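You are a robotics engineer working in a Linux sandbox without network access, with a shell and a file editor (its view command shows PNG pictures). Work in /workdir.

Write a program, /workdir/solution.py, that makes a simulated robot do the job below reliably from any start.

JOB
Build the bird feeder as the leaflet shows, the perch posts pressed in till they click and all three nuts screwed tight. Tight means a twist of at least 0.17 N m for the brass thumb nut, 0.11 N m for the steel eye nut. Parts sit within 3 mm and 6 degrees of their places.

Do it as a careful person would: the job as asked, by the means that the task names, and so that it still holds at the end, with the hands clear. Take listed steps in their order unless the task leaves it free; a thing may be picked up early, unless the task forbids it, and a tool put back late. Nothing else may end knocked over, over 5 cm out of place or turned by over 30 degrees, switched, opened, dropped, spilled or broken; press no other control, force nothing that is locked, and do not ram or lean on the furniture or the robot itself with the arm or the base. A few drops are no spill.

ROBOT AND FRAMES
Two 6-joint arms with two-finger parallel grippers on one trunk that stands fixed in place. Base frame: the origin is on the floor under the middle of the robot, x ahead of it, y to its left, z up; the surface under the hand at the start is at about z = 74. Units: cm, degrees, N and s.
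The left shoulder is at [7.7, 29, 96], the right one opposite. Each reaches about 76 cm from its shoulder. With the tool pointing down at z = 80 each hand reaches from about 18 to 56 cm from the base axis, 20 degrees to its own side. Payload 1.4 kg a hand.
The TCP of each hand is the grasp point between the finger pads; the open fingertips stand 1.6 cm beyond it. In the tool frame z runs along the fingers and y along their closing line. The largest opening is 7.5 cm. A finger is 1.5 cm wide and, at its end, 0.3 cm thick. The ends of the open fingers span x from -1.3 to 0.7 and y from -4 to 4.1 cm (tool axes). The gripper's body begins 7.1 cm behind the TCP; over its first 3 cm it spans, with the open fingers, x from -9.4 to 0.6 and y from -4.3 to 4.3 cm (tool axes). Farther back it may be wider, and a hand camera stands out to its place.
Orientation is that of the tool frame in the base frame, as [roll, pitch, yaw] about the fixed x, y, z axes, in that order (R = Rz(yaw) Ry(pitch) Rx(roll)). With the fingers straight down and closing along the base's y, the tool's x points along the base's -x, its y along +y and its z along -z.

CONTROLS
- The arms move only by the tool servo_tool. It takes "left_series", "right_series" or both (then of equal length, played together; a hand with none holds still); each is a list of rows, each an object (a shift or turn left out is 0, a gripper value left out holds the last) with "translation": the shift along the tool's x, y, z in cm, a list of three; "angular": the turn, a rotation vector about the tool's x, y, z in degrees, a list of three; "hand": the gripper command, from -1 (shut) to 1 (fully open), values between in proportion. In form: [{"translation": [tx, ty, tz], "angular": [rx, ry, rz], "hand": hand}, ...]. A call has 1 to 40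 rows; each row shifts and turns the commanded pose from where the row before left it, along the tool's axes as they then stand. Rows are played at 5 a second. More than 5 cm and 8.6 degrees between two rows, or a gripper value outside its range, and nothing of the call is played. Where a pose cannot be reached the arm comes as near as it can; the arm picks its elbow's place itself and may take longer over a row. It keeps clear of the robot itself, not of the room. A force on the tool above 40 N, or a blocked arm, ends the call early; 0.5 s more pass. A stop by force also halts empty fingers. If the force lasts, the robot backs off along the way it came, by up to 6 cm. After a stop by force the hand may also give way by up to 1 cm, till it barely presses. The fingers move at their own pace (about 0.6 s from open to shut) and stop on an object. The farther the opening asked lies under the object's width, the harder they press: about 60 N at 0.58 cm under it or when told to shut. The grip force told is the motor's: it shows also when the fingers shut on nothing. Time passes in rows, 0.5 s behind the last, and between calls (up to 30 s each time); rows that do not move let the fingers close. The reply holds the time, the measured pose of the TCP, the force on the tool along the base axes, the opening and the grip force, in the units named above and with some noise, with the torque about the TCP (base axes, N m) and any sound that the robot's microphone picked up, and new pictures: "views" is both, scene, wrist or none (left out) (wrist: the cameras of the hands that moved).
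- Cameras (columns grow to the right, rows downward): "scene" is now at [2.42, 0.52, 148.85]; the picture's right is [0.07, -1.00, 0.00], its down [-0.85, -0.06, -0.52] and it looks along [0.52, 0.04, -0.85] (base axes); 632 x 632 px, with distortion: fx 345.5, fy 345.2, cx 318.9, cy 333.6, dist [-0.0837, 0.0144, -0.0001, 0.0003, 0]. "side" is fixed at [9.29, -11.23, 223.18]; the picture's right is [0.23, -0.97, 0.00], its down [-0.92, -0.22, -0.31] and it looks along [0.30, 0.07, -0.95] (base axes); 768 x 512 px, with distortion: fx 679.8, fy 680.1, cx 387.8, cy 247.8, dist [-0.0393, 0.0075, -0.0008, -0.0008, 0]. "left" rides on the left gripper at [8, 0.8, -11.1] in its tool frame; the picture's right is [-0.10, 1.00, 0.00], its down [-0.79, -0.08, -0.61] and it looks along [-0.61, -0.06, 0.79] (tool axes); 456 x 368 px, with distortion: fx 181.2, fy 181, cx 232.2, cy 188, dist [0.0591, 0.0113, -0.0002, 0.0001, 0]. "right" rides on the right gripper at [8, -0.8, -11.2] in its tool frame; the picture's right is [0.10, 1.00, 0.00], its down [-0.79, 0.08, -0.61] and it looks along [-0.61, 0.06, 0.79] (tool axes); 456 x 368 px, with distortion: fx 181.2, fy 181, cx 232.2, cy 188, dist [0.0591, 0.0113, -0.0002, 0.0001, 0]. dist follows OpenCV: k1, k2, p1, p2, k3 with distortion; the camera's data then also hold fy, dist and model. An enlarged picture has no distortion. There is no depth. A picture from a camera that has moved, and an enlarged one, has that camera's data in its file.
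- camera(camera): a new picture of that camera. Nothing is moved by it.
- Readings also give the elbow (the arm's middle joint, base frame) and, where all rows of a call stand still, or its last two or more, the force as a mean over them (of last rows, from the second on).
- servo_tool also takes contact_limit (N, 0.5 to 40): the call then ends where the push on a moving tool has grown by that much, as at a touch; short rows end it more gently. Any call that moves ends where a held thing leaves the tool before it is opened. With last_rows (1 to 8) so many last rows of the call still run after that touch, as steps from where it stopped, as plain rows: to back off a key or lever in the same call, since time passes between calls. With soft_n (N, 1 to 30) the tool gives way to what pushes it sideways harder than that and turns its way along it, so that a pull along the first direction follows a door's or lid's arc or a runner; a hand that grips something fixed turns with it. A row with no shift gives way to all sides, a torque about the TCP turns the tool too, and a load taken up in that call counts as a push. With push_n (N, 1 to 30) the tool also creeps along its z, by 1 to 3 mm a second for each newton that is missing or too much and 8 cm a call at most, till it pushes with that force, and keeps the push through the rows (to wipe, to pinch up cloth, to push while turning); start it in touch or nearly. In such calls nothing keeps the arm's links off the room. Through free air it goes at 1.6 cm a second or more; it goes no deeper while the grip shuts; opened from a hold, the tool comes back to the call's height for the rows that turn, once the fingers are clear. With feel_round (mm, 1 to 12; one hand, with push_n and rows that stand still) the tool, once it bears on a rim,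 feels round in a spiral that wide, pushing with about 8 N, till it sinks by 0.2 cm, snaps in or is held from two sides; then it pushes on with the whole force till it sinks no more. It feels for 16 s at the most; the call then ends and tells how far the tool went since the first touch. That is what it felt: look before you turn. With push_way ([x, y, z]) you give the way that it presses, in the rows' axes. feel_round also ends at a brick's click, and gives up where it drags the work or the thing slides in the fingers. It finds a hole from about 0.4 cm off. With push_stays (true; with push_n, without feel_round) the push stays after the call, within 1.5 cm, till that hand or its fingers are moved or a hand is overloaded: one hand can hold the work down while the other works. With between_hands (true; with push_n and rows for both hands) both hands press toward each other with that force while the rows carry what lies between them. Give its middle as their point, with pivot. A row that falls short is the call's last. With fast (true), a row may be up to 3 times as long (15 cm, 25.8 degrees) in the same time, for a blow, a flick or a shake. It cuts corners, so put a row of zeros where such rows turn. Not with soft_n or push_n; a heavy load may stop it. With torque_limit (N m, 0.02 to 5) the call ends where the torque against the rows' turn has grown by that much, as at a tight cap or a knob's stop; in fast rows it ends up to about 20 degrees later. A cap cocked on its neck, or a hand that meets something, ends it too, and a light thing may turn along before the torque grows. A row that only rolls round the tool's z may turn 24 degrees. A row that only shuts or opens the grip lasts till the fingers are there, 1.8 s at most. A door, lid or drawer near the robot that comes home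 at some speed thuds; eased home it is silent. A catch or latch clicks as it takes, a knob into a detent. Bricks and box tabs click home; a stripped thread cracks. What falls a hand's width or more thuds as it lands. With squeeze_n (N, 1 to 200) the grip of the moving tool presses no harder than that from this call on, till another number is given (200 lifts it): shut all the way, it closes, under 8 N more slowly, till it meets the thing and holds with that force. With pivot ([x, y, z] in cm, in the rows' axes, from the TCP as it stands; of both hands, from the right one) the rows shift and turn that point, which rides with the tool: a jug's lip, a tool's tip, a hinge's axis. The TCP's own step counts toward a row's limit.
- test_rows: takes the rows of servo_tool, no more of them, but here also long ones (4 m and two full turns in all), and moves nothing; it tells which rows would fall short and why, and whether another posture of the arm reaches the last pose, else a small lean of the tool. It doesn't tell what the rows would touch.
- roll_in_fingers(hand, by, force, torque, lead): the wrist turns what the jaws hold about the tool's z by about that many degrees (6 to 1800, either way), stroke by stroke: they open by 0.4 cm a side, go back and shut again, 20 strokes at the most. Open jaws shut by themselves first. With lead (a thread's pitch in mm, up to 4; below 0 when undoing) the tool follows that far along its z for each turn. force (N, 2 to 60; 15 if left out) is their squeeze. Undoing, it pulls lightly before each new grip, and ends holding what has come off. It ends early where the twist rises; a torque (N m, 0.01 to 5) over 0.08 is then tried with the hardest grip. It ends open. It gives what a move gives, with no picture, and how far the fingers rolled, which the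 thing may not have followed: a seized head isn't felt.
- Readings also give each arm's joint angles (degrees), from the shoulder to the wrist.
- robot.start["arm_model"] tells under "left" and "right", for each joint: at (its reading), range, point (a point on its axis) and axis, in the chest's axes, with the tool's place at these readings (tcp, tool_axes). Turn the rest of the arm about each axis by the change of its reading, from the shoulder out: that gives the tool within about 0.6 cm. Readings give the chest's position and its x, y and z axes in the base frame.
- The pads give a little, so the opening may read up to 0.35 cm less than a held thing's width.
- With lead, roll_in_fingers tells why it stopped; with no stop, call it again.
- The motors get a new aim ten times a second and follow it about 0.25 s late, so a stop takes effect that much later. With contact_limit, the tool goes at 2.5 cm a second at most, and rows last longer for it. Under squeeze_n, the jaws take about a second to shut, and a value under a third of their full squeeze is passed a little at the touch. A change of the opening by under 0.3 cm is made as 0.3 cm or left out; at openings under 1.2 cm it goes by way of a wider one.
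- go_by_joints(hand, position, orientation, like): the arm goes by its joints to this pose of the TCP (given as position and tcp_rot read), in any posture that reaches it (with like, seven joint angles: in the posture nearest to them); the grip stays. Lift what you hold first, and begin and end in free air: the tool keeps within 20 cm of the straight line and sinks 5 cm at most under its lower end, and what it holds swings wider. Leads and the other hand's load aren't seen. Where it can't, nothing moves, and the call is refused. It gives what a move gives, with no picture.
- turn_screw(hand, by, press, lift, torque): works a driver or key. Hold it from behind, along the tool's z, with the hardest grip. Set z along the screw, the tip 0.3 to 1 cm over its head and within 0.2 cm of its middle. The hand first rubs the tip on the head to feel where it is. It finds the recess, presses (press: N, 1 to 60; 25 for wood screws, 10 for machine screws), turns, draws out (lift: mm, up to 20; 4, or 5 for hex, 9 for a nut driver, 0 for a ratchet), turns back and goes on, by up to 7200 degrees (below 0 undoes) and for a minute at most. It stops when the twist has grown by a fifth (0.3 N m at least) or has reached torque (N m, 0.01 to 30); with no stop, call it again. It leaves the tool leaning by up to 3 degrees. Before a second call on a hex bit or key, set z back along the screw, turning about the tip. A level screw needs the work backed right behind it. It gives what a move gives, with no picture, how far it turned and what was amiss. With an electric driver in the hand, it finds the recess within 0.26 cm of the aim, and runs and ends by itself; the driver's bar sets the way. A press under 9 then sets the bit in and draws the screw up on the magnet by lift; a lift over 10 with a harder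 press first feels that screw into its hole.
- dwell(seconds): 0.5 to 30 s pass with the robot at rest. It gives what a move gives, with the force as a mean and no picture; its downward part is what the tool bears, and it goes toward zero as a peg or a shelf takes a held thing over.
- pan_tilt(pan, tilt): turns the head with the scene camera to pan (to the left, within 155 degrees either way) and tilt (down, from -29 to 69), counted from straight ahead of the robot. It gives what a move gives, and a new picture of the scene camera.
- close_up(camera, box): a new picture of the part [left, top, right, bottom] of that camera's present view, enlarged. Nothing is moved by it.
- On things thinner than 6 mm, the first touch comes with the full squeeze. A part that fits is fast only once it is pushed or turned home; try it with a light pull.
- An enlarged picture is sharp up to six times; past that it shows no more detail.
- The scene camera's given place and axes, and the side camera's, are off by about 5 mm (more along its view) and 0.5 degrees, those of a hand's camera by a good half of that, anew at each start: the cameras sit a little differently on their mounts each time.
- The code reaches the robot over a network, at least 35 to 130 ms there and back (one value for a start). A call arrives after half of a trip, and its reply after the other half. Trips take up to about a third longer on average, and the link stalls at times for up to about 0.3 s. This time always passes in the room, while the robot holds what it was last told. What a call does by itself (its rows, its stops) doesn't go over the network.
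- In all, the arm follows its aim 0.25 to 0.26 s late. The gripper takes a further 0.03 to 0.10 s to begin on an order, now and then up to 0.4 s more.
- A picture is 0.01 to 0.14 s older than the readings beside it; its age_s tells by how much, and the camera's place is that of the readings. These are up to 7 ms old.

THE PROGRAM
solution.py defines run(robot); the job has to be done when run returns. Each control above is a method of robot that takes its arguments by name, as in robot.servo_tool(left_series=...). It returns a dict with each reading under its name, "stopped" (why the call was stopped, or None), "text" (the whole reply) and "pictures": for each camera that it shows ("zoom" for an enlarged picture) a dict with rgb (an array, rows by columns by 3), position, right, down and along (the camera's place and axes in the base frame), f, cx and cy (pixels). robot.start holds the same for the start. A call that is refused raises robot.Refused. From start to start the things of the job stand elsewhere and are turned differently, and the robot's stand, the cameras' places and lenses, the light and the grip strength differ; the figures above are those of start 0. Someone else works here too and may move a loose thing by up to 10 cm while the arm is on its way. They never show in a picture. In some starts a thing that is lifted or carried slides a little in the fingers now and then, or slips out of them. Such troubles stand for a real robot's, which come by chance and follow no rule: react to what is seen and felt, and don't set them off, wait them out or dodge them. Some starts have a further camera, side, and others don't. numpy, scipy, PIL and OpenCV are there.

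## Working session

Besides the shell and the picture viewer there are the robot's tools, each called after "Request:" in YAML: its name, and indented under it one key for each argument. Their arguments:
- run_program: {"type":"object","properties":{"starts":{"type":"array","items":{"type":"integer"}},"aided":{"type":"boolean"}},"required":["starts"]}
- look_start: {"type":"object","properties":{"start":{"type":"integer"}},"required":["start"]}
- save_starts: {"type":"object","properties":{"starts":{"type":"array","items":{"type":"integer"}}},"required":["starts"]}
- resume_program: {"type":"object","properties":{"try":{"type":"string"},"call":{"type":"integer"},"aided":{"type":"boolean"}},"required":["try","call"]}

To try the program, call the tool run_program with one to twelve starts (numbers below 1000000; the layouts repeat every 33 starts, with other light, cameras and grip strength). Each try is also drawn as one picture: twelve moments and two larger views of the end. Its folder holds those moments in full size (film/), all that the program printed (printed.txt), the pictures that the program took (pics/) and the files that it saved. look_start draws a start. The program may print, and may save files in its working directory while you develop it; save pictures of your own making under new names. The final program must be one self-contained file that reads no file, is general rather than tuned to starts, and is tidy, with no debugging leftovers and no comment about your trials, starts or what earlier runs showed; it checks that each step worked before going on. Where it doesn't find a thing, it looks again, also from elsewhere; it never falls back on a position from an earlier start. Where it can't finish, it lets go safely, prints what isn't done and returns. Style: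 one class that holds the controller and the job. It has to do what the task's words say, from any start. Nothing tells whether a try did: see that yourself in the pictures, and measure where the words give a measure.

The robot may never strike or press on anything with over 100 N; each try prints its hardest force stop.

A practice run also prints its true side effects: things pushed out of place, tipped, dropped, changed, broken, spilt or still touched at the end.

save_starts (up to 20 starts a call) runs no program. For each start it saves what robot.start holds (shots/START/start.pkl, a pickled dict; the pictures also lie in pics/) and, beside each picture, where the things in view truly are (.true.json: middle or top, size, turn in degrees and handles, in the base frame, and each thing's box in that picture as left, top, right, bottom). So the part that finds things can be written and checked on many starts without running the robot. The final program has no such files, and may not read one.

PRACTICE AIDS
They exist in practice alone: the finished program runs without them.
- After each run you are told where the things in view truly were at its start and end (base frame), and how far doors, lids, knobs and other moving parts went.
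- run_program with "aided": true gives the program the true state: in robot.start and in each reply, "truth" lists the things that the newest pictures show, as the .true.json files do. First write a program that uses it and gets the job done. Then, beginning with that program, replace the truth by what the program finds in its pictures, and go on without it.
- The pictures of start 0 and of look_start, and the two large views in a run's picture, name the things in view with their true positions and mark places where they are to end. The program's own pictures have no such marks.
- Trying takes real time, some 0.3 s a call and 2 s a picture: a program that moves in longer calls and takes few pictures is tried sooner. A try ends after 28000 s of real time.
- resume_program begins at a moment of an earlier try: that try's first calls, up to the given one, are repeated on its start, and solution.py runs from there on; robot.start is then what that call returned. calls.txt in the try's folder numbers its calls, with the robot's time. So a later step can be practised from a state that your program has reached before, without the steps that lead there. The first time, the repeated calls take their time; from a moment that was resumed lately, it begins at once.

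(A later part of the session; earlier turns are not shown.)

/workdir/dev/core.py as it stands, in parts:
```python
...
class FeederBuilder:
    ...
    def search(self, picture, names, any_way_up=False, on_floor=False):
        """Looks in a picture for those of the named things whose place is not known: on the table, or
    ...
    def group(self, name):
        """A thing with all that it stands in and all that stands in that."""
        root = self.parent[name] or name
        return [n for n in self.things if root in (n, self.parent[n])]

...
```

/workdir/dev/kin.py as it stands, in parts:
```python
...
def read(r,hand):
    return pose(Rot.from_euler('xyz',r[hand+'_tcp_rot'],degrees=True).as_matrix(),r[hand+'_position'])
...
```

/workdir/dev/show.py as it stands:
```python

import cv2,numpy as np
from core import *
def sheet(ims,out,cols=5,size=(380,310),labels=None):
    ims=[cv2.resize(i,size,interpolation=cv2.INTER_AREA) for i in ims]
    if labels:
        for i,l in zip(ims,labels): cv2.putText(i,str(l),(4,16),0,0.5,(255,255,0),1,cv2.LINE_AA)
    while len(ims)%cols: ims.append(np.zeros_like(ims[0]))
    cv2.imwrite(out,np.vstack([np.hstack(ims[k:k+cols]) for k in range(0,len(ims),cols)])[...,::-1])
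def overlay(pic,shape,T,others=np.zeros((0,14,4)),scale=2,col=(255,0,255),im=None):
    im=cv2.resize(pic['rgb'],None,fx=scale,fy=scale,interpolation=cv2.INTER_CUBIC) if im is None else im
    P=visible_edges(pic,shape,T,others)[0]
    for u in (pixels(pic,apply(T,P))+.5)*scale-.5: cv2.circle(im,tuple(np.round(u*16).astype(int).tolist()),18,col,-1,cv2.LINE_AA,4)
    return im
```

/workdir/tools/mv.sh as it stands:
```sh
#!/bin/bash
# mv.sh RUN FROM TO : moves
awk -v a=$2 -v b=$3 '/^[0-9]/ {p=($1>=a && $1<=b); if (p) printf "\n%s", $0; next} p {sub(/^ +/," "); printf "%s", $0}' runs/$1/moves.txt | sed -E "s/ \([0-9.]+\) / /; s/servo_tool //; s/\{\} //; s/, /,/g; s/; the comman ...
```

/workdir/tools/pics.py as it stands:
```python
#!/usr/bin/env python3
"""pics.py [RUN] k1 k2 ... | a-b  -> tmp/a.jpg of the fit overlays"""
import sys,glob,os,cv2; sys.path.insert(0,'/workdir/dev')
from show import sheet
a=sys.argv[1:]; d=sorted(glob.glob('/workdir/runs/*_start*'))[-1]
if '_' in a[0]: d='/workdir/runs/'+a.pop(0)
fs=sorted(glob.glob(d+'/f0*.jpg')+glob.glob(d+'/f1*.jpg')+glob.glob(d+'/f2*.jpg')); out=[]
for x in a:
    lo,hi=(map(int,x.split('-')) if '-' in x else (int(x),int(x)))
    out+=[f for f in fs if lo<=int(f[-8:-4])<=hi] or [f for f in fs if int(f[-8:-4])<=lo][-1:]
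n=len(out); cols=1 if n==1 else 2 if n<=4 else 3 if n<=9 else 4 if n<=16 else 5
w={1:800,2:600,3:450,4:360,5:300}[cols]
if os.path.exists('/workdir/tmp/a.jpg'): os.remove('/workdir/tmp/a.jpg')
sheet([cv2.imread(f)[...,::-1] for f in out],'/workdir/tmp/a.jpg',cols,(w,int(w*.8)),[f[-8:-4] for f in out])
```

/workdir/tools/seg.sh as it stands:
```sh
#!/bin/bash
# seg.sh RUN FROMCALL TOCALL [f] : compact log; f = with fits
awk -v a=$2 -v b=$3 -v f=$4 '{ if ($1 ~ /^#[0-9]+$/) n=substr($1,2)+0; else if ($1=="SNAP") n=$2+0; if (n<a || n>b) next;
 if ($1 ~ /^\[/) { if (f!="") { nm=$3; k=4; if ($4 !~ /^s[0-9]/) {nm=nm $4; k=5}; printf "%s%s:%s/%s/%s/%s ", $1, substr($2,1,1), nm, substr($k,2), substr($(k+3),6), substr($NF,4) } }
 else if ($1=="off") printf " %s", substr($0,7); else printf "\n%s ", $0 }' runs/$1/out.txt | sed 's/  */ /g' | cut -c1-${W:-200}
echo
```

```bash
cd /workdir && cat src/70_job.py src/50_move.py
```

```text
    # ------------------------------------------------------------ the job

    def begin(self):
        """Parks the arms and finds the things from the head."""
        self.insist(self.play({h: self.joint_way(h, [PARK]) for h in SIDE}))
        self.lens['scene'] = self.call('pan_tilt', pan=0, tilt=58)['pictures']['scene']
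        self.enter('scene', camera_pose(self.lens['scene']), spread((0.5, 0.5, 0.9), 0.5))
        for _ in range(3):
            picture = self.survey()
            self.learn_table(picture)
            self.search(picture, THINGS)
            self.note('survey', picture)
            if 'floor' in self.things:
                return self.learn_extent(picture)
        raise Trouble('the floor is not to be seen')

    def learn_hands(self):
        """Lets each hand look at the table, which tells the errors of its readings."""
        for hand, s in SIDE.items():
            self.travel(hand, shift(30, 22 * s, 96) @ turn(2, -25 * s) @ turn(1, 165), 7.5)
            self.look_around(hand)
            self.learn_fingers(hand)
            self.look_around(hand)
            self.park(hand)

    def install(self, sort):
        """Takes one more part of a kind into the feeder, if need be by way of the table."""
        for name in filter(None, map(self.held, SIDE)):
            if self.destination(self.carrier(name), self.fitting_goal(name)) is None and tilt(self.pose(name)) > 45 and sort != 'post':
                self.hand_over(self.carrier(name))
            return self.deliver(name, self.fitting_goal(name))
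        if not self.free_places(sort):
            return None
        if not self.loose_parts(sort):
            self.hunt([n for n in THINGS if kind(n) == sort and n not in self.seat])
        names = sorted(self.loose_parts(sort), key=lambda n: (self.parent[n] != 'floor', self.pose(n)[0, 3] * (-1 if sort == 'pane' else 1)))
        self.bring_floor_in_reach(names[0])
        for helps in range(9):
            move = next(filter(None, map(self.plan, names[:1] if sort == 'pane' else names)), None)
            self.note('move', move)
            names = [move['name'] if move else names[0]]
            if (not move or (move['cost'] > 4 and helps < 3)) and self.make_way(names[0]) and names[0] in self.things:
                continue
            if not move or names[0] not in self.things:
                break
            self.carry_out(move)
            if move['goal']['fits']:
                return None
        raise Trouble(f'{names[0]} cannot be brought to its place')

    def fasten(self, name):
        if name in self.seat:
            (self.press_post if kind(name) == 'post' else self.tighten)(name)

    def get_clear(self, hand):
        """After a setback: frees a hand from what it touches."""
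        if not self.held(hand):
            self.grip(hand, self.gap[hand])
        if np.abs(self.angles[hand] - PARK).max() > 3:
            with contextlib.suppress(Trouble):
                self.lift_out(hand)

    def recover(self, keep):
        """Puts things in order after a setback.  A part that is held is put down, unless `keep` is its kind."""
        for hand in SIDE:
            self.get_clear(hand)
        self.take_stock()
        for name in filter(None, map(self.held, SIDE)):
            if kind(name) != keep:
                self.set_aside(name)

    def persist(self, task, *arguments, tries=8):
        """Does a task; after each setback it recovers and tries again."""
        for self.setbacks in range(tries):
            try:
                if self.setbacks:
                    again = task == self.install and (self.setbacks % 2 or arguments == ('pane',))
                    self.recover(arguments[0] if again else None)
                task(*arguments)
                self.note('snap', task.__name__, arguments)
                return
            except (Trouble, ArithmeticError, LookupError, ValueError, cv2.error) as trouble:
                self.note('setback', trouble)
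                last = trouble
        raise Trouble(last)

    def attempt(self, task, *arguments):
        """Does a task that the feeder can do without; if it fails, only puts things in order."""
        try:
            self.persist(task, *arguments, tries=4)
        except Trouble as trouble:
            print('Left undone:', trouble)
            self.persist(self.recover, None)

    def assemble(self):
        """Goes through the leaflet's steps, leaving out what is done."""
        for sort in PLACES:
            if self.free_places(sort) and sort in ('post', 'end'):
                self.attempt(self.centre_floor if sort == 'post' else self.fetch_from_behind)
            for _ in range(2 * len(PLACES[sort].poses)):
                for name in [n for n in self.seat if kind(n) == sort and sort in FASTENED and n not in self.fast]:
                    self.persist(self.fasten, name)
                if self.free_places(sort):
                    self.persist(self.install, sort)
            if sort == 'thumb' and 'eye' not in self.fast:    # the second nut may have eased the first
                self.persist(self.fasten, next(n for n in self.seat if kind(n) == sort))

    def undone(self):
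        """What is still missing of the job, in words."""
        missing = [f'{len(self.free_places(sort))} x {sort} not fitted' for sort in PLACES if self.free_places(sort)]
        return missing + [f'{n} not fastened' for n in self.seat if kind(n) in FASTENED and n not in self.fast]

    def wind_up(self):
        """Sets down what is held and takes both hands away, as far as that can be done."""
        for hand in SIDE:
            with contextlib.suppress(Trouble):
                self.get_clear(hand)
                if self.held(hand):
                    self.set_aside(self.held(hand))
            with contextlib.suppress(Trouble):
                self.park(hand)

    def build(self):
        try:
            self.begin()
            self.persist(self.learn_hands)
            for _ in range(2):
                if self.undone():
                    self.assemble()
                    self.persist(self.take_stock)
        except Trouble as trouble:
            print('Stopped:', trouble)
        self.wind_up()
        if self.home:
            with contextlib.suppress(Trouble):
                self.attempt(self.put_back)
            self.wind_up()
        print('Not done: ' + '; '.join(self.undone()) if self.undone() else 'The bird feeder is built.')


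def run(robot):
    FeederBuilder(robot).build()

    # ------------------------------------------------------------ travelling

    def go(self, hand, goal, opening=None, again=True):
        """Takes an arm through free air to some joint readings; with a load it goes low and slowly."""
        self.anchor(hand)
        name = self.held(hand)
        load = None if name is None else apply(self.value[name], self.shape(name)['points'])
        skip = [n for n in self.things if name and name in (n, self.parent[n])]
        trip = hand, self.angles[hand], goal, max(self.width[hand], opening or 0), self.obstacles(skip, OTHER[hand]), load
        passing = name and self.low_route(*trip)
        self.note('route', name, passing)
        for margin in (2.8, 2.2, 1.6, 1.2, 0.8):
            passing = passing or self.route(*trip, margin)
        if not passing:
            raise Trouble(f'the {hand} arm finds no free way')
        self.insist(self.play({hand: self.joint_way(hand, passing, 2.6 if name else 4.7)}, opening))
        if again and self.astray(hand):
            self.go(hand, goal, opening, False)

    def astray(self, hand):
        """Whether a hand in free air is farther from its command than the soft joints explain."""
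        far, turned = apart(self.command[hand], self.reading[hand])
        return far > 1.2 or turned > 1.6

    def anchor(self, hand):
        """Rows count from the commanded pose, which a stop shifts unseen; a move by joints sets it anew."""
        if hand in self.adrift or self.astray(hand):
            self.adrift.discard(hand)
            self.command[hand] = T = self.reading[hand]
            with contextlib.suppress(Trouble):
                self.call('go_by_joints', hand=hand, position=T[:3, 3].tolist(), like=self.reply[hand + '_joint angles'],
                          orientation=Rotation.from_matrix(T[:3, :3]).as_euler('xyz', degrees=True).tolist())

    def insist(self, trouble):
        if trouble:
            raise Trouble(trouble)

    def travel(self, hand, T, opening=None):
        goal = self.angles_for(hand, T)
        if joint_room(goal) < 0:
            raise Trouble(f'the {hand} arm cannot reach a pose')
        self.go(hand, goal, opening)

    def park(self, hand):
        if np.abs(self.angles[hand] - PARK).max() > 3:
            self.go(hand, PARK)

    def hover(self, hand, T, heights, opening=None):
        """Travels to the first of some heights above a pose that is within reach."""
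        height = next((z for z in heights if joint_room(self.angles_for(hand, raised(T, z))) > 2), heights[-1])
        self.travel(hand, raised(T, height), opening)

    def grip(self, hand, opening, force=None):
        """Opens or shuts the fingers with the arm at rest."""
        self.play({hand: [self.command[hand]]}, opening, **({} if force is None else dict(squeeze_n=force)))

    def nudge(self, hand, T, length=2.0, gain=1.0, **options):
        """Moves the tool toward the true pose T by adding a share of what is missing to the present command."""
        aim = self.command[hand] @ step(gain * delta(self.reading[hand], self.commanded(hand, T)))
        return self.play({hand: straight(self.command[hand], aim, length, 5)}, **options)

    def slide(self, hand, way, length, **options):
        """Shifts the tool by a vector of the room, in rows of some length."""
        return self.nudge(hand, shift(*way) @ self.pose(hand), length, **options)

    def lift(self, hand, height=4.0):
        """Raises the tool by some height, or as much of it as the arm can.  If a heavy thing comes along, the
        hand sets it back and lets go."""
        start, name = self.command[hand], self.held(hand)
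        for z in np.linspace(height, 0.5, 12):
            q = self.angles_for(hand, shift(0, 0, z) @ self.pose(hand))
            if np.all((q > JOINT_LOW) & (q < JOINT_HIGH)) and q[2] > min(STRETCHED, self.angles[hand][2]):
                stopped = self.slide(hand, z * UP, 1.0)
                self.insist(stopped != OUT_OF_REACH and stopped)
                break
        if self.reply[hand + '_force'][2] < -5.5:
            self.play({hand: straight(self.command[hand], start, 1.0)})
            if name:
                self.let_go(hand, 'floor' if self.over_floor(name, self.pose(name)) else None)
            raise Trouble(f'something hangs on the {hand} hand')

    def home_in(self, hand, goal, tolerance, tries=4):
        """Nudges the tool to the true pose goal() until it is near enough."""
        for _ in range(tries):
            far, turned = apart(self.pose(hand), goal())
            if far + 0.05 * turned < tolerance:
                break
            self.insist(self.nudge(hand, goal(), gain=0.7))

    # ------------------------------------------------------------ handling parts

    def make_sure(self, hand, name, planned):
        """Checks that a thing that a hand is about to take is still near the pose that was planned with."""
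        seen = [self.inspect(hand, name)]
        if not seen[0]:
            seen.append(self.inspect('scene', name))
        if False in seen and True not in seen:
            if name not in self.seat and name not in HOLLOW and not self.carrier(name):
                self.forget(name)
            raise Trouble(f'{name} is not where it was')
        middle = self.shape(name)['middle']
        if np.linalg.norm(apply(self.pose(name), middle) - apply(planned, middle)) > 1.5:
            raise Trouble(f'{name} has been moved')

    def close_on(self, move):
        """Brings the open fingers round a thing, by sight, and shuts them."""
        hand, name, width, planned = move['hand'], move['name'], move['width'], self.pose(move['name'])

        def tool(height=0.0):
            return raised(self.pose(name) @ move['reach'], height)

        if not self.carrier(name):
            self.park(OTHER[hand])
        wider = np.minimum(move['opening'] + np.array([1.2, 0.5, 0]) * (name not in HOLLOW), 7.5)
        fingers, body = self.clearances(hand, np.array([tool()] * 3), wider, self.obstacles((), OTHER[hand]))
        self.hover(hand, tool(), (6, 5, 4), wider[np.argmax((fingers > fingers[2] - 0.02) & (body > min(body[2], 1.5) - 0.02))])
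        self.look_around(hand)
        self.make_sure(hand, name, planned)
        self.insist(self.glide(hand, tool(1.8)))
        self.make_sure(hand, name, planned)
        self.home_in(hand, lambda: tool(1.8), 0.22, 2)
        back = (tool(1) - tool())[:3, 3]
        free = back @ self.reply[hand + '_force']
        self.insist(self.slide(hand, tool(0.08)[:3, 3] - self.pose(hand)[:3, 3], 0.3))
        self.inspect(hand, name)
        for _ in range(2):
            if back @ self.reply[hand + '_force'] > free + 5:
                self.insist(self.slide(hand, 0.25 * back, 0.3))
                break
            self.home_in(hand, tool, 0.18, 1)
        self.note('before closing', np.round(delta(self.pose(hand), tool()), 2), self.reply[hand + '_force'])
        for left in (2, 1, 0):
            self.grip(hand, 0, SQUEEZE.get(kind(name), 45))
            self.note('closed', self.width[hand], width)
            if self.width[hand] < width + 0.1 or not left:
                break
            self.grip(hand, self.width[hand] + 0.6)
        if self.width[hand] < 0.55 * width - 0.1:
            raise Trouble(f'the fingers missed {name}')
        self.pinch[hand] = self.width[hand]

    def pick(self, move):
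        """Takes a part from where it lies, or out of the other hand."""
        hand, name, giver = move['hand'], move['name'], self.carrier(move['name'])
        self.close_on(move)
        self.take_hold(hand, name, move['grasp'], apart(move['grasp'], move['reach'])[1], -0.45 < self.width[hand] - move['width'] < 0.1)
        if giver:
            self.grip(giver, max(self.width[giver] + 0.8, 1.25))
            self.insist(self.glide(giver, self.pose(giver) @ shift(0, 0, -4), 1.0))
            self.park(giver)
        else:
            self.lift_out(hand)
        if self.inspect(hand, name) is False and not self.inspect('scene', name):
            raise Trouble(f'{name} sits badly in the fingers')
        self.note('in hand', np.round(delta(move['grasp'], inv(self.value[name])) * [1, 1, 1, 57, 57, 57], 2))

    def hand_over(self, giver):
        """Passes a part to the other hand, which takes it as the feeder needs it."""
        name = self.held(giver)
        move = self.best_relay(name, giver, inv(self.value[name]), self.width[giver])
        if not move:
            raise Trouble(f'{name} sits badly in the fingers')
        self.note('relay', round(move['cost'], 1), move['width'], move['meeting'][:3, 2:].T, move['grasp'][:3, 2:].T)
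        self.travel(giver, move['meeting'])
        self.inspect(giver, name)
        self.pick(move)

    def lift_out(self, hand):
        """Raises a hand, so far that what it holds comes clear of any rod or groove.  What holds fast there is left."""
        name = self.held(hand)
        place = self.guide(name, -1.5, 3)
        if place is None:
            return self.lift(hand)
        if not self.holds_fast(hand):
            self.lift(hand, max(PLACES[kind(name)].rises[0] + 1.5 - self.offsets(name, place)[1].min(), 4))
            if self.guide(name, 0, 3) is None:
                return None
        self.leave_in(hand, place)
        self.lift(hand)
        raise Trouble(f'{name} holds fast')

    def holds_fast(self, hand):
        """Tries with a light pull whether what a hand holds is fast."""
        start, low = self.command[hand], self.pose(hand)[2, 3]
        for _ in range(6):
            self.slide(hand, 0.25 * UP, 0.13)
            self.note('pulled', round(self.pose(hand)[2, 3] - low, 2), self.reply[hand + '_force'])
            if self.reply[hand + '_force'][2] < -6:
                self.play({hand: straight(self.command[hand], start, 0.3)})
                return True
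            if self.pose(hand)[2, 3] > low + 0.6:
                break
        return False

    def leave_in(self, hand, place):
        """Lets go of a part that holds fast at its place; a post or nut then only needs fastening."""
        name = self.held(hand)
        if kind(name) not in FASTENED:
            return self.let_go(hand, 'floor')
        height = np.clip(self.offsets(name, place)[1][0], 0, PLACES[kind(name)].rises[0] - 0.2)
        self.seat[name] = place = shift(*place[:3, 3]) @ turn(2, heading((inv(self.pose('floor')) @ self.pose(name))[:2, 0]))
        self.enter(name, shift(0, 0, height) @ self.followed(name, place), spread((0.04, 0.04, 0.1), (0.4, 0.4, 4)), 'floor')
        return self.grip(hand, WRENCH[kind(name)][0] if kind(name) in NUTS else 3.0)

    def take_hold(self, hand, name, grasp, slant, square):
        """Tells the filter that the fingers have shut on a thing, which centres and mostly squares it."""
        self.attach(name, hand)
        A, pitch = adjoint(grasp), (1 if kind(name) == 'thumb' else 5) + slant
        self.loosen(name, A @ spread((0.05 + slant / 60, 0.5, 0.04 + slant / 100), (5 + slant, pitch / 6, 8 + slant)) @ A.T)
        across = [1, 3, 5]

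        def linearise():
            held = self.value[name] @ grasp
            return (adjoint(inv(grasp)) @ self.rates(name, hand))[across], delta(held, np.eye(4))[across]

        self.update(*linearise(), (spread(0.03, 0.6) if square else spread(0.2, 20))[across][:, across], 3, linearise)

    def let_go(self, hand, parent):
        name = self.held(hand)
        self.grip(hand, max(self.width[hand] + 0.5, 1.25))
        self.attach(name, parent)
        self.loosen(name, spread((0.1, 0.1, 0.2), 1.5 if self.guide(name) is None else 0.6))

    def destination(self, hand, goal):
        """The best of a goal's poses for a part as it now sits in the fingers, or None."""
        name = self.held(hand)
        for height, lenient in ((0.35, False), (0.35, True), (0.1, True)):
            higher = dict(goal, poses=shift(0, 0, height) @ goal['poses'])
            found = self.cheapest(np.zeros(1), [self.leaving(name, hand, inv(self.value[name])[None], np.array([self.width[hand]]), higher, lenient)])
            if found:
                return goal['poses'][found[2][0]]
        return None

    def lay(self, name, rest, near):
        """Tells the filter that a thing lies on the table as in the pose `rest`, close to another pose."""
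        middle, R = self.shape(name)['middle'], near[:3, :3] @ rest[:3, :3].T
        T = turn(2, heading((R[0, 0] + R[1, 1], R[1, 0] - R[0, 1]))) @ rest
        T[:2, 3] += (apply(near, middle) - apply(T, middle))[:2]
        self.enter(name, T, level_spread(T, middle, 0.4, 6))

    def put_down(self, hand, T):
        name = self.held(hand)

        def tool(height=0.0):
            return shift(0, 0, height) @ T @ inv(self.value[name])

        self.hover(hand, tool(), (4, 3, 2))
        self.look_around(hand)
        self.inspect(hand, name)
        self.insist(self.glide(hand, tool(0.5)))
        self.home_in(hand, lambda: tool(0.5), 0.25, 2)
        self.insist(self.slide(hand, (tool(-0.12)[2, 3] - self.pose(hand)[2, 3]) * UP, 0.15))
        self.note('put', np.round(delta(self.pose(name), T), 2), self.reply[hand + '_force'])
        self.let_go(hand, None)
        self.grip(hand, min(self.width[hand] + 0.7, 7.5))
        self.lay(name, T, self.pose(name))
        self.lift(hand)
        self.make_sure(hand, name, self.pose(name))

    def carry_out(self, move):
        self.pick(move)
        if move.get('relayed'):
            self.hand_over(move['hand'])
        self.deliver(move['name'], move['goal'])

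    def deliver(self, name, goal):
        hand = self.carrier(name)
        target = self.destination(hand, goal)
        if target is None:
            raise Trouble(f'{name} sits badly in the fingers')
        (self.fit_in if goal['fits'] else self.put_down)(hand, target)
```

```bash
cd /workdir && tools/mv.sh 045_start71 952 993 | cut -c1-200; W=1200 tools/seg.sh 045_start71 955 991 f
```

```text
952 1288.5 {'squeeze_n': 45} rows[1] r p[51.31,-35.34,81.42] F[-1.1,0.4,0.8] M[-0.03,-0.14,-0.07] w0.22 f51.1 lag r 0.34 0.42
953 1290.2 rows[5] r p[51.57,-35.34,84.77] F[0.9,-0.2,-3.9] M[-0.01,-0.13,-0.01] w0.21 f51.1 lag r 0.87 0.30
956 1297.1 rows[28] r p[34.85,2.2,96.49] F[-5.1,-3.2,-1.3] M[-0.01,0.11,0.08] w0.21 f51.2 lag r 1.31 2.62
957 1298.0 go_by_joints {'hand': 'right','position': [34.85,2.2,96.49],'like': [47.3,36.1,0.0,59.4,74.5,78.8,-36.7],'orientation': [177.1,14.700000000000001,-95.39999999999999]} rows[0] r p[34.71,2.15
958 1299.2 rows[3] r p[34.93,2.27,96.9] F[-1.6,-0.3,-0.4] M[-0.04,0.17,0.1] w0.21 f50.6 lag r 1.11 2.98
962 1301.7 rows[3] r p[34.72,2.43,94.36] F[-0.5,0.0,10.6] M[0.3,0.14,0.1] w0.21 f50.7 lag r 1.32 2.51
967 1304.0 rows[1] r p[34.95,2.35,94.27] F[-5.5,-1.7,13.1] M[0.42,0.11,0.25] w0.22 f51.5 lag r 2.01 4.01
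968 1304.9 rows[1] r p[35.03,2.37,94.24] F[-8.5,-4.5,16.5] M[0.6,0.12,0.28] w0.22 f50.8 lag r 2.72 5.69
969 1305.8 rows[1] r p[35.12,2.4,94.19] F[-7.2,-4.4,21.8] M[0.68,0.26,0.37] w0.22 f51.3 lag r 3.35 7.25
970 1310.8 rows[22] r p[35.05,1.84,93.01] F[-8.4,-7.9,27.3] M[0.91,0.24,0.41] w0.23 f50.8 lag r 3.69 7.44
971 1312.1 rows[3] r p[35.07,1.85,93.49] F[-7.4,-6.0,19.9] M[0.71,0.19,0.38] w0.22 f50.8 lag r 3.36 7.51
977 1315.3 rows[2] r p[35.14,2.35,93.91] F[-10.7,-4.8,19.8] M[0.75,0.3,0.47] w0.23 f50.9 lag r 3.90 9.06
978 1316.1 rows[1] r p[35.2,2.48,94.0] F[-11.4,-3.5,21.1] M[0.82,0.38,0.48] w0.23 f51.1 lag r 4.49 10.28
979 1317.0 rows[1] r p[35.31,2.43,93.92] F[-12.3,-3.5,22.9] M[0.89,0.39,0.59] w0.24 f51.5 lag r 5.00 11.84
980 1322.0 rows[22] r p[36.77,1.45,92.05] F[-9.1,-6.3,13.1] M[0.68,0.29,0.49] w0.22 f50.9 lag r 3.88 8.66
986 1326.7 rows[10] r p[38.27,2.62,95.01] F[-4.7,-1.2,-1.6] M[0.03,0.14,0.16] w0.21 f50.8 lag r 1.34 3.36
992 1329.6 rows[1] l p[-5.61,49.87,88.79] F[-0.7,0.4,0.5] M[-0.02,0.01,-0.01] w2.22 f0.0 lag l 0.29 0.32
993 1330.8 rows[3] r p[39.29,3.08,97.36] F[-1.7,-2.1,-0.9] M[0.03,0.03,0.02] w0.21 f51.0 lag r 0.21 0.48


#955 1290s carry pane 1 zmax 97 
#957 1298s carry pane 1 zmax 97 [631]s:floor/0.12/0.01/0 [632]r:ALL/0.28/0.43/3 [633]r:ALL/0.31/1.17/6 [634]r:floor/0.32/0.65/16 [635]r:end1/0.37/0.47/6 [636]r:end2/0.14/0.31/3 [637]r:pane1/0.71/0.34/7 [638]s:floor/0.17/0.08/3 [639]s:end1/0.15/0.09/1 [640]s:end2/0.01/0.02/0 [641]s:pane1/0.80/0.31/8 [642]r:floor/0.37/0.07/1 [643]r:end1/0.30/0.31/7 [644]r:end2/0.10/0.12/1 [645]r:pane1/0.70/0.24/5 [646]r:floor/0.13/0.00/0 [647]r:end1/0.00/0.00/0 [648]r:end2/0.12/0.21/2 [649]r:pane1/0.67/0.08/4 [650]r:floor/0.00/0.00/0 [651]r:end1/0.15/0.36/8 [652]r:end2/0.00/0.00/0 [653]r:pane1/0.77/0.10/5 off [-0.19 1.02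 8.98 -0.19 1.13 8.97] off [-0.87 1.06 7.9 -0.87 1.19 7.71]
#970 1311s probed 0.19 [-8.4, -7.9, 27.3] [0.91, 0.24, 0.41] [654]s:floor/0.10/0.02/0 [655]s:floor/0.08/0.09/3 [656]s:end1/0.16/0.08/1 [657]s:end2/0.02/0.06/0 [658]s:pane1/0.85/0.61/17 [659]r:floor/0.32/0.16/2 [660]r:end1/0.29/0.33/6 [661]r:end2/0.07/0.30/4 [662]r:pane1/0.89/0.28/6 [663]r:floor/0.09/0.02/0 [664]r:end1/0.00/0.00/0 [665]r:end2/0.11/0.23/4 [666]r:pane1/0.00/0.00/0 [667]r:floor/0.00/0.00/0 [668]r:end1/0.13/0.43/8 [669]r:end2/0.00/0.00/0 [670]r:pane1/0.96/0.05/0 off [-0.05 0.91 8.83 -0.05 0.98 8.88] off [-1.36 -1.08 7.39 -1.38 -1.06 6.64]
#980 1322s probed 0.99 [-9.1, -6.3, 13.1] [0.68, 0.29, 0.49] [671]s:floor/0.13/0.05/0 [672]s:floor/0.13/0.04/1 [673]s:end1/0.21/0.35/9 [674]s:end2/0.02/0.05/0 [675]s:pane1/0.88/1.15/20 [676]r:floor/0.41/0.27/7 [677]r:end1/0.34/0.27/4 [678]r:end2/0.07/0.28/3 [679]r:pane1/0.86/0.26/3 [680]r:floor/0.50/0.25/12 [681]r:end1/0.00/0.00/0 [682]r:end2/0.13/0.27/3 [683]r:pane1/0.90/0.21/2 [684]r:floor/0.00/0.00/0 [685]r:end1/0.00/0.00/0 [686]r:end2/0.00/0.00/0 [687]r:pane1/0.00/0.00/0 off [ 2.33 -1.13 4.58 1.11 -0.81 10.24][688]s:floor/0.12/0.02/0 [689]s:floor/0.10/0.09/1 [690]s:end1/0.26/0.58/21 [691]s:end2/0.03/0.13/1 [692]s:pane1/0.80/0.10/19 [693]r:floor/0.21/0.27/4 [694]r:end1/0.28/0.25/3 [695]r:end2/0.06/0.22/2 [696]r:pane1/0.78/0.50/11 [697]r:floor/0.11/0.06/0 [698]r:end1/0.00/0.00/0 [699]r:end2/0.00/0.00/0 [700]r:pane1/0.80/0.10/4 [701]r:floor/0.00/0.00/0 [702]r:end1/0.00/0.00/0 [703]r:end2/0.00/0.00/0 [704]r:pane1/0.00/0.00/0 
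#991 1327s SETBACK the right arm is too short for a pose [('install', 3010), ('carry_out', 2381), ('deliver', 2388), ('fit_in', 2538), ('lead_in', 2492), ('home_in', 2205), ('nudge', 2176), ('commanded', 1352)] 
SNAP 991 setback t=1327 wall 1950 cpu 189 {'servo_tool': 1130, 'pan_tilt': 1, 'close_up': 534, 'go_by_joints': 1} 
```

```bash
cd /workdir && W=1200 tools/seg.sh 045_start71 930 955 f | grep -o "\[[0-9]*\]s:floor[^ ]*"; python3 tools/pics.py 045_start71 629-642
```

```text
[630]s:floor/0.84/0.01/0
```

View /workdir/tmp/a.jpg

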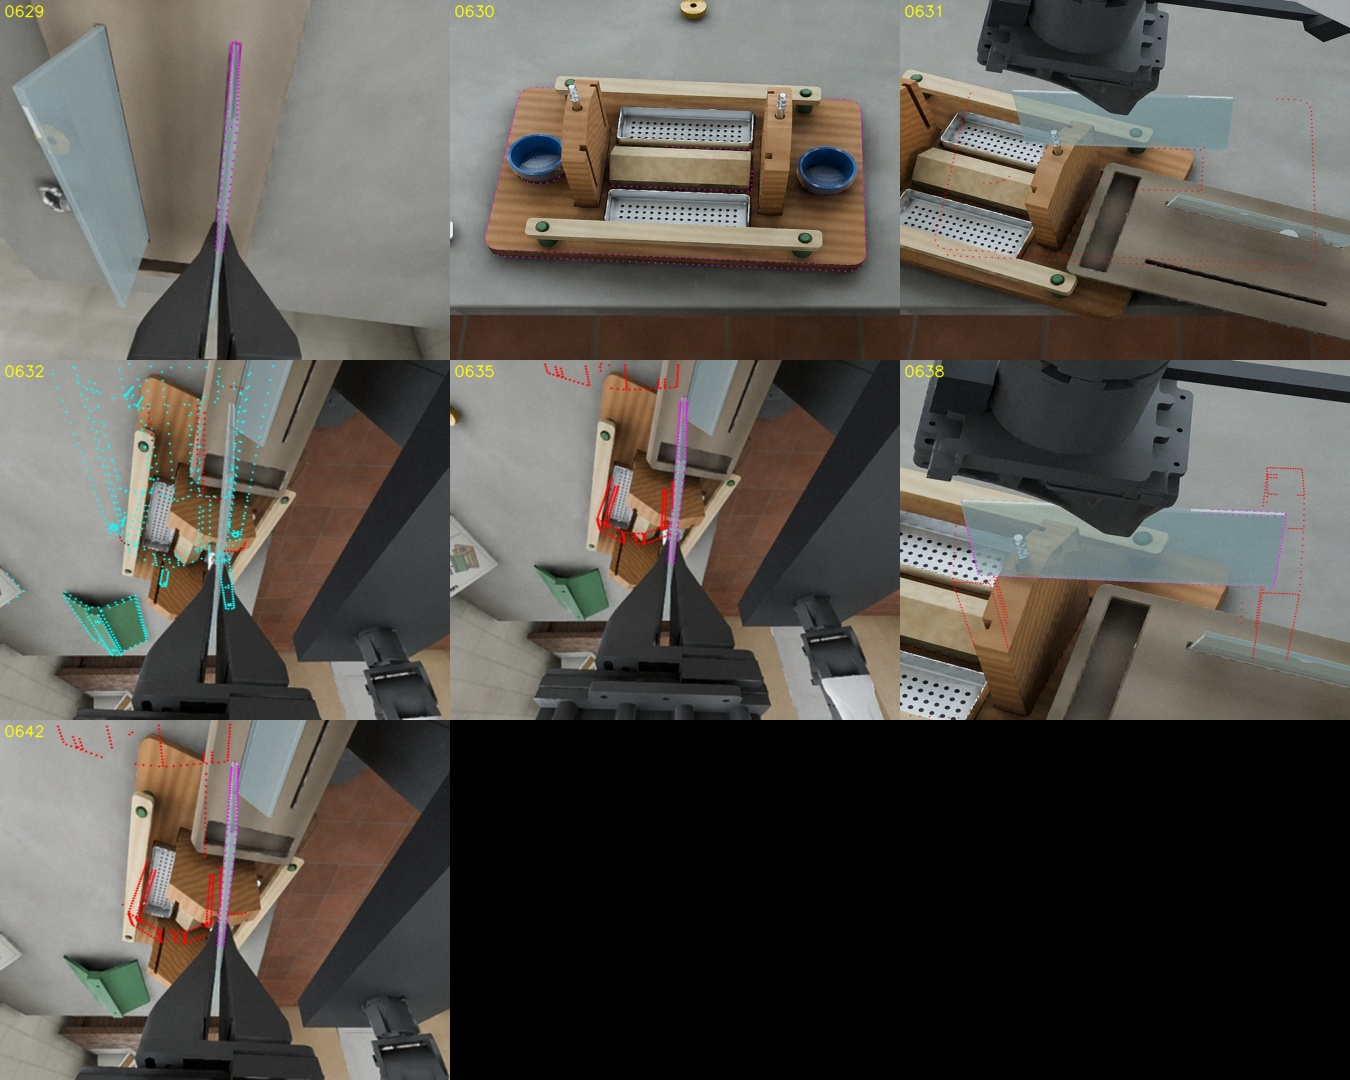

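```bash
cd /workdir && python3 - <<'E'
import glob,re,numpy as np,collections
D=collections.defaultdict(list)
for f in sorted(glob.glob('runs/04[3-5]_start*/moves.txt')):
    L=open(f).read().splitlines()
    for a,b in zip(L,L[1:]):
        if 'squeeze_n' in a and 'torque' not in b and 'squeeze' not in b:
            try:
                pa=eval(re.search(r' p(\[.*?\])',a).group(1)); pb=eval(re.search(r' p(\[.*?\])',b).group(1))
                Fa=eval(re.search(r' F(\[.*?\])',a).group(1)); Fb=eval(re.search(r' F(\[.*?\])',b).group(1)); w=float(re.search(r' w([\d.]+)',b).group(1))
            except Exception as e: continue
            if pb[2]-pa[2]>1.5:
                lag=re.search(r'lag \w ([\d.]+) ([\d.]+)',b)
                D[round(w*5)/5].append((Fb[2],round(pb[2]-pa[2],2),float(lag.group(1)) if lag else 0,f[5:16],b.split()[0]))
for w in sorted(D):
    v=sorted(D[w]); z=np.array([x[0] for x in v]); print(w,len(v),'mean %.1f sd %.1f'%(z.mean(),z.std()),v[:4])
E
sed -n 20,45p dev/rig.py | cut -c1-330
```

```text
        if w[0]=='fit':
            _,n,p,f=w; s.k+=1
            print('   [%d] %s %s s%.2f n%d part%.2f moved%.2f odd%.0f'%(s.k,p['camera'],n,f['score'],f['count'],f['part'],f['moved'],f.get('odd',0)))
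            if s.keep:
                im=p.get('im'); p['im']=overlay(p,s.shape(n),f['pose'],s.screens(p,n),1.5,(255,0,255) if f['score']>0.38 else (255,0,0),im); p.setdefault('k',s.k)
                cv2.imwrite('f%04d.jpg'%p['k'],p['im'][...,::-1])
                if n in s.things and (s.parent[n] in SIDE or s.keep=='all'): pickle.dump(dict(pic={k:p[k] for k in('rgb','f','cx','cy','camera')},view=s.pose(s.eye(p['camera'])),poses={m:s.pose(m) for m in s.things+list(SIDE)},width=dict(s.width),name=n),open('f%04d.pkl'%p['k'],'wb'))
        elif w[0]=='around':
            _,p,sh,f,ap=w; s.k+=1; print('   [%d] %s ALL s%.2f n%d part0.00 moved%.2f odd%.0f'%(s.k,p['camera'],f['score'],f['count'],ap[0],f.get('odd',0)))
            if s.keep: p['im']=overlay(p,sh,f['pose'],NOTHING,1.5,(0,255,255)); p.setdefault('k',s.k); cv2.imwrite('f%04d.jpg'%p['k'],p['im'][...,::-1])
        elif w[0]=='route':
            if w[1]: print('#%d %.0fs carry'%(s.robot.n,s.robot.t),w[1],'RRT' if not w[2] else 'zmax %.0f'%s.tools_at(s.carrier(w[1]),np.array(w[2]))[:,2,3].max())
        elif w[0]=='snap': s.snap(w[1:])
        elif w[0]=='move': print('#%d %.0fs'%(s.robot.n,s.robot.t),say(w[1]))
        elif w[0]=='setback': print('#%d %.0fs SETBACK'%(s.robot.n,s.robot.t),w[1],[(f.name,f.lineno) for f in traceback.extract_tb(w[1].__traceback__)[1:]] if isinstance(w[1],Trouble) else traceback.format_exc()); s.bad=getattr(s,'bad',0)+1; s.snap('setback'); assert s.bad<s.most and s.setbacks<s.tries,'enough'
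        elif w[0]=='offsets':
            if str(w[1])!=getattr(s,'lastoff',''): print('      off',w[1])
            s.lastoff=str(w[1])
        elif w[0]=='hunted':
            M=w[1]; im=M['rgb'].copy(); view=inv(s.pose(s.eye(M['camera'])))
            for n in s.things: overlay(M,s.shape(n),view@s.pose(n),s.screens(M,n),1,im=im)
            cv2.imwrite('hunt%d.jpg'%s.robot.n,im[...,::-1]); print('hunted; missing',[n for n in THINGS if n not in s.things])
        elif w[0]=='survey':
            M=w[1]; im=M['rgb'].copy(); view=inv(s.pose('scene'))
            for n in s.things: overlay(M,s.shape(n),view@s.pose(n),s.screens(M,n),1,im=im)
            cv2.imwrite('survey%d.jpg'%s.robot.n,cv2.resize(im[im.shape[0]//4:im.shape[0]*4//5],None,fx=.6,fy=.6,interpolation=cv2.INTER_AREA)[...,::-1]); print('missing',[n for n in THINGS if n not in s.things])
```

```bash
cd /workdir && for r in runs/045_start* runs/044_start*; do b=$(basename $r); echo -n "$b: "; W=100000 tools/seg.sh $b 0 99999 f | grep -o "\[[0-9]*\]s:\(floor\|rack\)/0\.[0-4][0-9]" | awk -F/ '{printf "%s/%s ",$1,$2}' | cut -c1-300; echo; done
```

```text
045_start35: 
045_start36: [130]s:floor/0.00 [598]s:floor/0.00 [632]s:floor/0.00 [1023]s:floor/0.00 

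045_start37: [752]s:floor/0.00 [1046]s:floor/0.00 

045_start40: [155]s:floor/0.00 [971]s:floor/0.00 

045_start41: 
045_start42: [505]s:rack/0.00 

045_start43: [275]s:floor/0.00 

045_start44: 
045_start50: 
045_start71: [631]s:floor/0.12 [638]s:floor/0.17 [654]s:floor/0.10 [655]s:floor/0.08 [671]s:floor/0.13 [672]s:floor/0.13 [688]s:floor/0.12 [689]s:floor/0.10 [705]s:floor/0.13 [706]s:floor/0.12 [710]s:rack/0.02 [711]s:floor/0.13 [712]s:floor/0.14 

045_start72: [814]s:floor/0.00 [831]s:floor/0.00 [848]s:floor/0.00 [1115]s:floor/0.00 

045_start78: 
044_start32: [476]s:floor/0.00 [477]s:floor/0.00 [478]s:floor/0.00 [479]s:floor/0.00 

044_start33: [857]s:floor/0.00 [870]s:floor/0.00 [883]s:floor/0.00 [1004]s:floor/0.00 [1032]s:floor/0.00 [1251]s:floor/0.00 [1440]s:floor/0.01 [1478]s:floor/0.01 [1479]s:floor/0.00 [1480]s:floor/0.01 [1481]s:floor/0.01 [1482]s:floor/0.01 

044_start34: [709]s:floor/0.00 [726]s:floor/0.00 

044_start38: [140]s:floor/0.00 [655]s:floor/0.00 [672]s:floor/0.00 [689]s:floor/0.00 [1135]s:floor/0.00 

044_start39: 
044_start45: 
044_start49: [640]s:floor/0.00 [643]s:floor/0.00 [646]s:floor/0.00 [649]s:floor/0.00 [800]s:floor/0.00 

044_start58: 
044_start60: [159]s:floor/0.00 

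044_start61: 
044_start62: 
044_start63: [1095]s:floor/0.00 [1133]s:floor/0.00 [1134]s:floor/0.00 [1135]s:floor/0.00 [1136]s:floor/0.00 [1137]s:floor/0.00 
```

```bash
cd /workdir && cat tools/mv.sh; ls runs/045_start71 | grep -v "^f[0-9]" | head -20; grep -a "scene floor s0.[01]" runs/045_start71/log.txt runs/044_start33/log.txt | head -24 | cut -c1-120; head -3 runs/045_start71/moves.txt
```

```text
#!/bin/bash
# mv.sh RUN FROM TO : moves
awk -v a=$2 -v b=$3 '/^[0-9]/ {p=($1>=a && $1<=b); if (p) printf "\n%s", $0; next} p {sub(/^ +/," "); printf "%s", $0}' runs/$1/moves.txt | sed -E "s/ \([0-9.]+\) / /; s/servo_tool //; s/\{\} //; s/, /,/g; s/; the commanded pose (is now the measured one|now lies on the row's line,as far along as the tool got)//; s/the force on the tool changed by as much as was asked/touch/" | cut -c1-${W:-220}; echo
calls.txt
film
film.png
moves.txt
out.txt
pics
printed.txt
snap0043.pkl
snap0072.pkl
snap0100.pkl
snap0150.pkl
snap0193.pkl
snap0244.pkl
snap0261.pkl
snap0315.pkl
snap0330.pkl
snap0384.pkl
snap0404.pkl
snap0504.pkl
snap0521.pkl
1 4.4 (2.8) servo_tool {} rows[19, 19] l p[-5.53, 50.29, 89.08] F[-0.4, 0.3, 0.4] M[0.05, 0.01, -0.02] w7.5 f0.0 r p[-5.48, -50.08, 88.9] F[0.0, -0.5, -1.2] M[0.01, 0.0, 0.02] w7.5 f0.1
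      lag l 0.24 0.24
      lag r 0.15 0.22grep: runs/045_start71/log.txt: No such file or directory
grep: runs/044_start33/log.txt: No such file or directory
```

```bash
cd /workdir && grep -a "scene floor s0.[01]" runs/045_start71/out.txt runs/044_start33/out.txt runs/044_start32/out.txt runs/044_start63/out.txt| cut -c1-120 | awk 'NR%2'; python3 - <<'E'
import glob,re,numpy as np,collections
D=collections.defaultdict(list)
for f in sorted(glob.glob('runs/04[3-5]_start*/moves.txt')):
    L=re.sub(r'\n\s+',' ',open(f).read()).splitlines()
    for a,b in zip(L,L[1:]):
        if 'squeeze_n' in a and 'torque' not in b and 'squeeze' not in b:
            try:
                pa=eval(re.search(r' p(\[.*?\])',a).group(1)); pb=eval(re.search(r' p(\[.*?\])',b).group(1))
                Fa=eval(re.search(r' F(\[.*?\])',a).group(1)); Fb=eval(re.search(r' F(\[.*?\])',b).group(1)); w=float(re.search(r' w([\d.]+)',b).group(1))
            except Exception as e: continue
            if pb[2]-pa[2]>1.5:
                lag=re.search(r'lag \w ([\d.]+) ([\d.]+)',b)
                D[round(w*5)/5].append((Fb[2],round(pb[2]-pa[2],2),float(lag.group(1)) if lag else 0,f[5:16],b.split()[0]))
for w in sorted(D):
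    v=sorted(D[w]); z=np.array([x[0] for x in v]); print(w,len(v),'mean %.1f sd %.1f'%(z.mean(),z.std()),v[:4])
E
```

```text
runs/045_start71/out.txt:   [631] scene floor s0.12 n241 part0.39 moved0.01 odd0
runs/045_start71/out.txt:   [654] scene floor s0.10 n233 part0.38 moved0.02 odd0
runs/045_start71/out.txt:   [671] scene floor s0.13 n233 part0.38 moved0.05 odd0
runs/045_start71/out.txt:   [688] scene floor s0.12 n245 part0.40 moved0.02 odd0
runs/045_start71/out.txt:   [705] scene floor s0.13 n282 part0.46 moved0.04 odd0
runs/045_start71/out.txt:   [711] scene floor s0.13 n298 part0.48 moved0.08 odd1
runs/044_start33/out.txt:   [857] scene floor s0.00 n7 part0.00 moved0.00 odd0
runs/044_start33/out.txt:   [883] scene floor s0.00 n6 part0.00 moved0.00 odd0
runs/044_start33/out.txt:   [1032] scene floor s0.00 n7 part0.00 moved0.00 odd0
runs/044_start33/out.txt:   [1440] scene floor s0.01 n190 part0.31 moved0.00 odd0
runs/044_start33/out.txt:   [1479] scene floor s0.00 n439 part0.71 moved0.01 odd0
runs/044_start33/out.txt:   [1481] scene floor s0.01 n439 part0.71 moved0.01 odd0
runs/044_start32/out.txt:   [476] scene floor s0.00 n274 part0.44 moved0.00 odd0
runs/044_start32/out.txt:   [478] scene floor s0.00 n274 part0.44 moved0.00 odd0
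runs/044_start63/out.txt:   [1095] scene floor s0.00 n202 part0.33 moved0.00 odd0
runs/044_start63/out.txt:   [1134] scene floor s0.00 n457 part0.74 moved0.01 odd0
runs/044_start63/out.txt:   [1136] scene floor s0.00 n458 part0.74 moved0.01 odd0
0.2 46 mean -1.0 sd 0.7 [(-3.9, 3.35, 0.87, '045_start71', '953'), (-2.1, 3.66, 0.08, '045_start37', '665'), (-1.9, 3.93, 0.22, '045_start42', '854'), (-1.8, 3.94, 0.18, '044_start34', '164')]
0.6 7 mean -1.2 sd 0.4 [(-1.9, 3.9, 0.19, '045_start72', '242'), (-1.7, 3.73, 0.23, '045_start41', '375'), (-1.4, 3.8, 0.23, '045_start50', '143'), (-1.3, 3.91, 0, '044_start58', '1311')]
1.0 1 mean -1.0 sd 0.0 [(-1.0, 3.22, 0, '045_start42', '745')]
1.4 165 mean -0.8 sd 0.6 [(-2.8, 3.91, 0.13, '045_start37', '217'), (-2.4, 3.85, 0.29, '044_start45', '497'), (-2.3, 3.94, 0.16, '045_start50', '251'), (-2.2, 3.87, 0.14, '044_start34', '313')]
1.6 6 mean -0.9 sd 0.5 [(-1.8, 3.82, 0.2, '044_start38', '509'), (-1.0, 3.82, 0.2, '045_start37', '456'), (-0.9, 3.93, 0.28, '045_start41', '479'), (-0.7, 3.82, 0.24, '045_start72', '551')]
1.8 93 mean -1.2 sd 0.7 [(-2.6, 3.61, 0.54, '044_start39', '686'), (-2.4, 3.58, 0.78, '044_start39', '756'), (-2.4, 3.71, 0.4, '045_start41', '638'), (-2.4, 3.75, 0.16, '044_start49', '654')]
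2.0 36 mean -1.4 sd 0.6 [(-2.4, 3.78, 0.17, '045_start42', '1001'), (-2.3, 3.93, 0.41, '044_start33', '1101'), (-2.2, 3.9, 0.19, '045_start43', '906'), (-2.0, 3.78, 0.32, '045_start72', '1356')]
2.4 74 mean -1.4 sd 0.6 [(-3.4, 3.47, 0.54, '045_start72', '959'), (-2.4, 3.72, 0.17, '044_start49', '805'), (-2.3, 3.58, 0.43, '045_start72', '982'), (-2.2, 3.59, 0.31, '044_start60', '915')]
3.0 4 mean -1.1 sd 0.8 [(-1.6, 3.63, 0.19, '045_start37', '1110'), (-1.5, 3.77, 0.56, '045_start71', '765'), (-1.4, 3.67, 0.67, '045_start72', '1335'), (0.3, 12.27, 0.26, '045_start36', '285')]
3.4 12 mean -1.4 sd 0.5 [(-2.3, 3.62, 0.09, '045_start72', '801'), (-2.0, 3.93, 0.17, '045_start42', '1477'), (-1.6, 3.84, 0.34, '045_start37', '1317'), (-1.5, 3.76, 0.62, '044_start39', '810')]
3.8 30 mean -1.5 sd 0.6 [(-2.7, 3.86, 0.11, '044_start45', '157'), (-2.6, 3.96, 0.1, '045_start43', '55'), (-2.4, 3.91, 0.18, '044_start61', '68'), (-2.2, 3.82, 0.24, '044_start32', '55')]
4.0 61 mean -1.1 sd 0.6 [(-2.7, 3.93, 0.21, '045_start72', '200'), (-2.6, 3.9, 0.16, '045_start37', '82'), (-2.2, 3.92, 0.1, '044_start45', '259'), (-2.1, 3.94, 0.08, '044_start39', '138')]
4.6 25 mean -1.2 sd 0.5 [(-2.6, 3.94, 0.44, '045_start36', '570'), (-2.3, 3.66, 0.35, '044_start34', '731'), (-1.8, 3.94, 0.3, '045_start41', '608'), (-1.7, 3.91, 0.11, '044_start63', '486')]
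4.8 30 mean -1.3 sd 0.6 [(-2.4, 3.96, 0.49, '045_start71', '606'), (-2.3, 3.84, 0.41, '044_start61', '542'), (-2.2, 3.85, 0.28, '045_start43', '628'), (-2.1, 3.87, 0.17, '044_start58', '568')]
```

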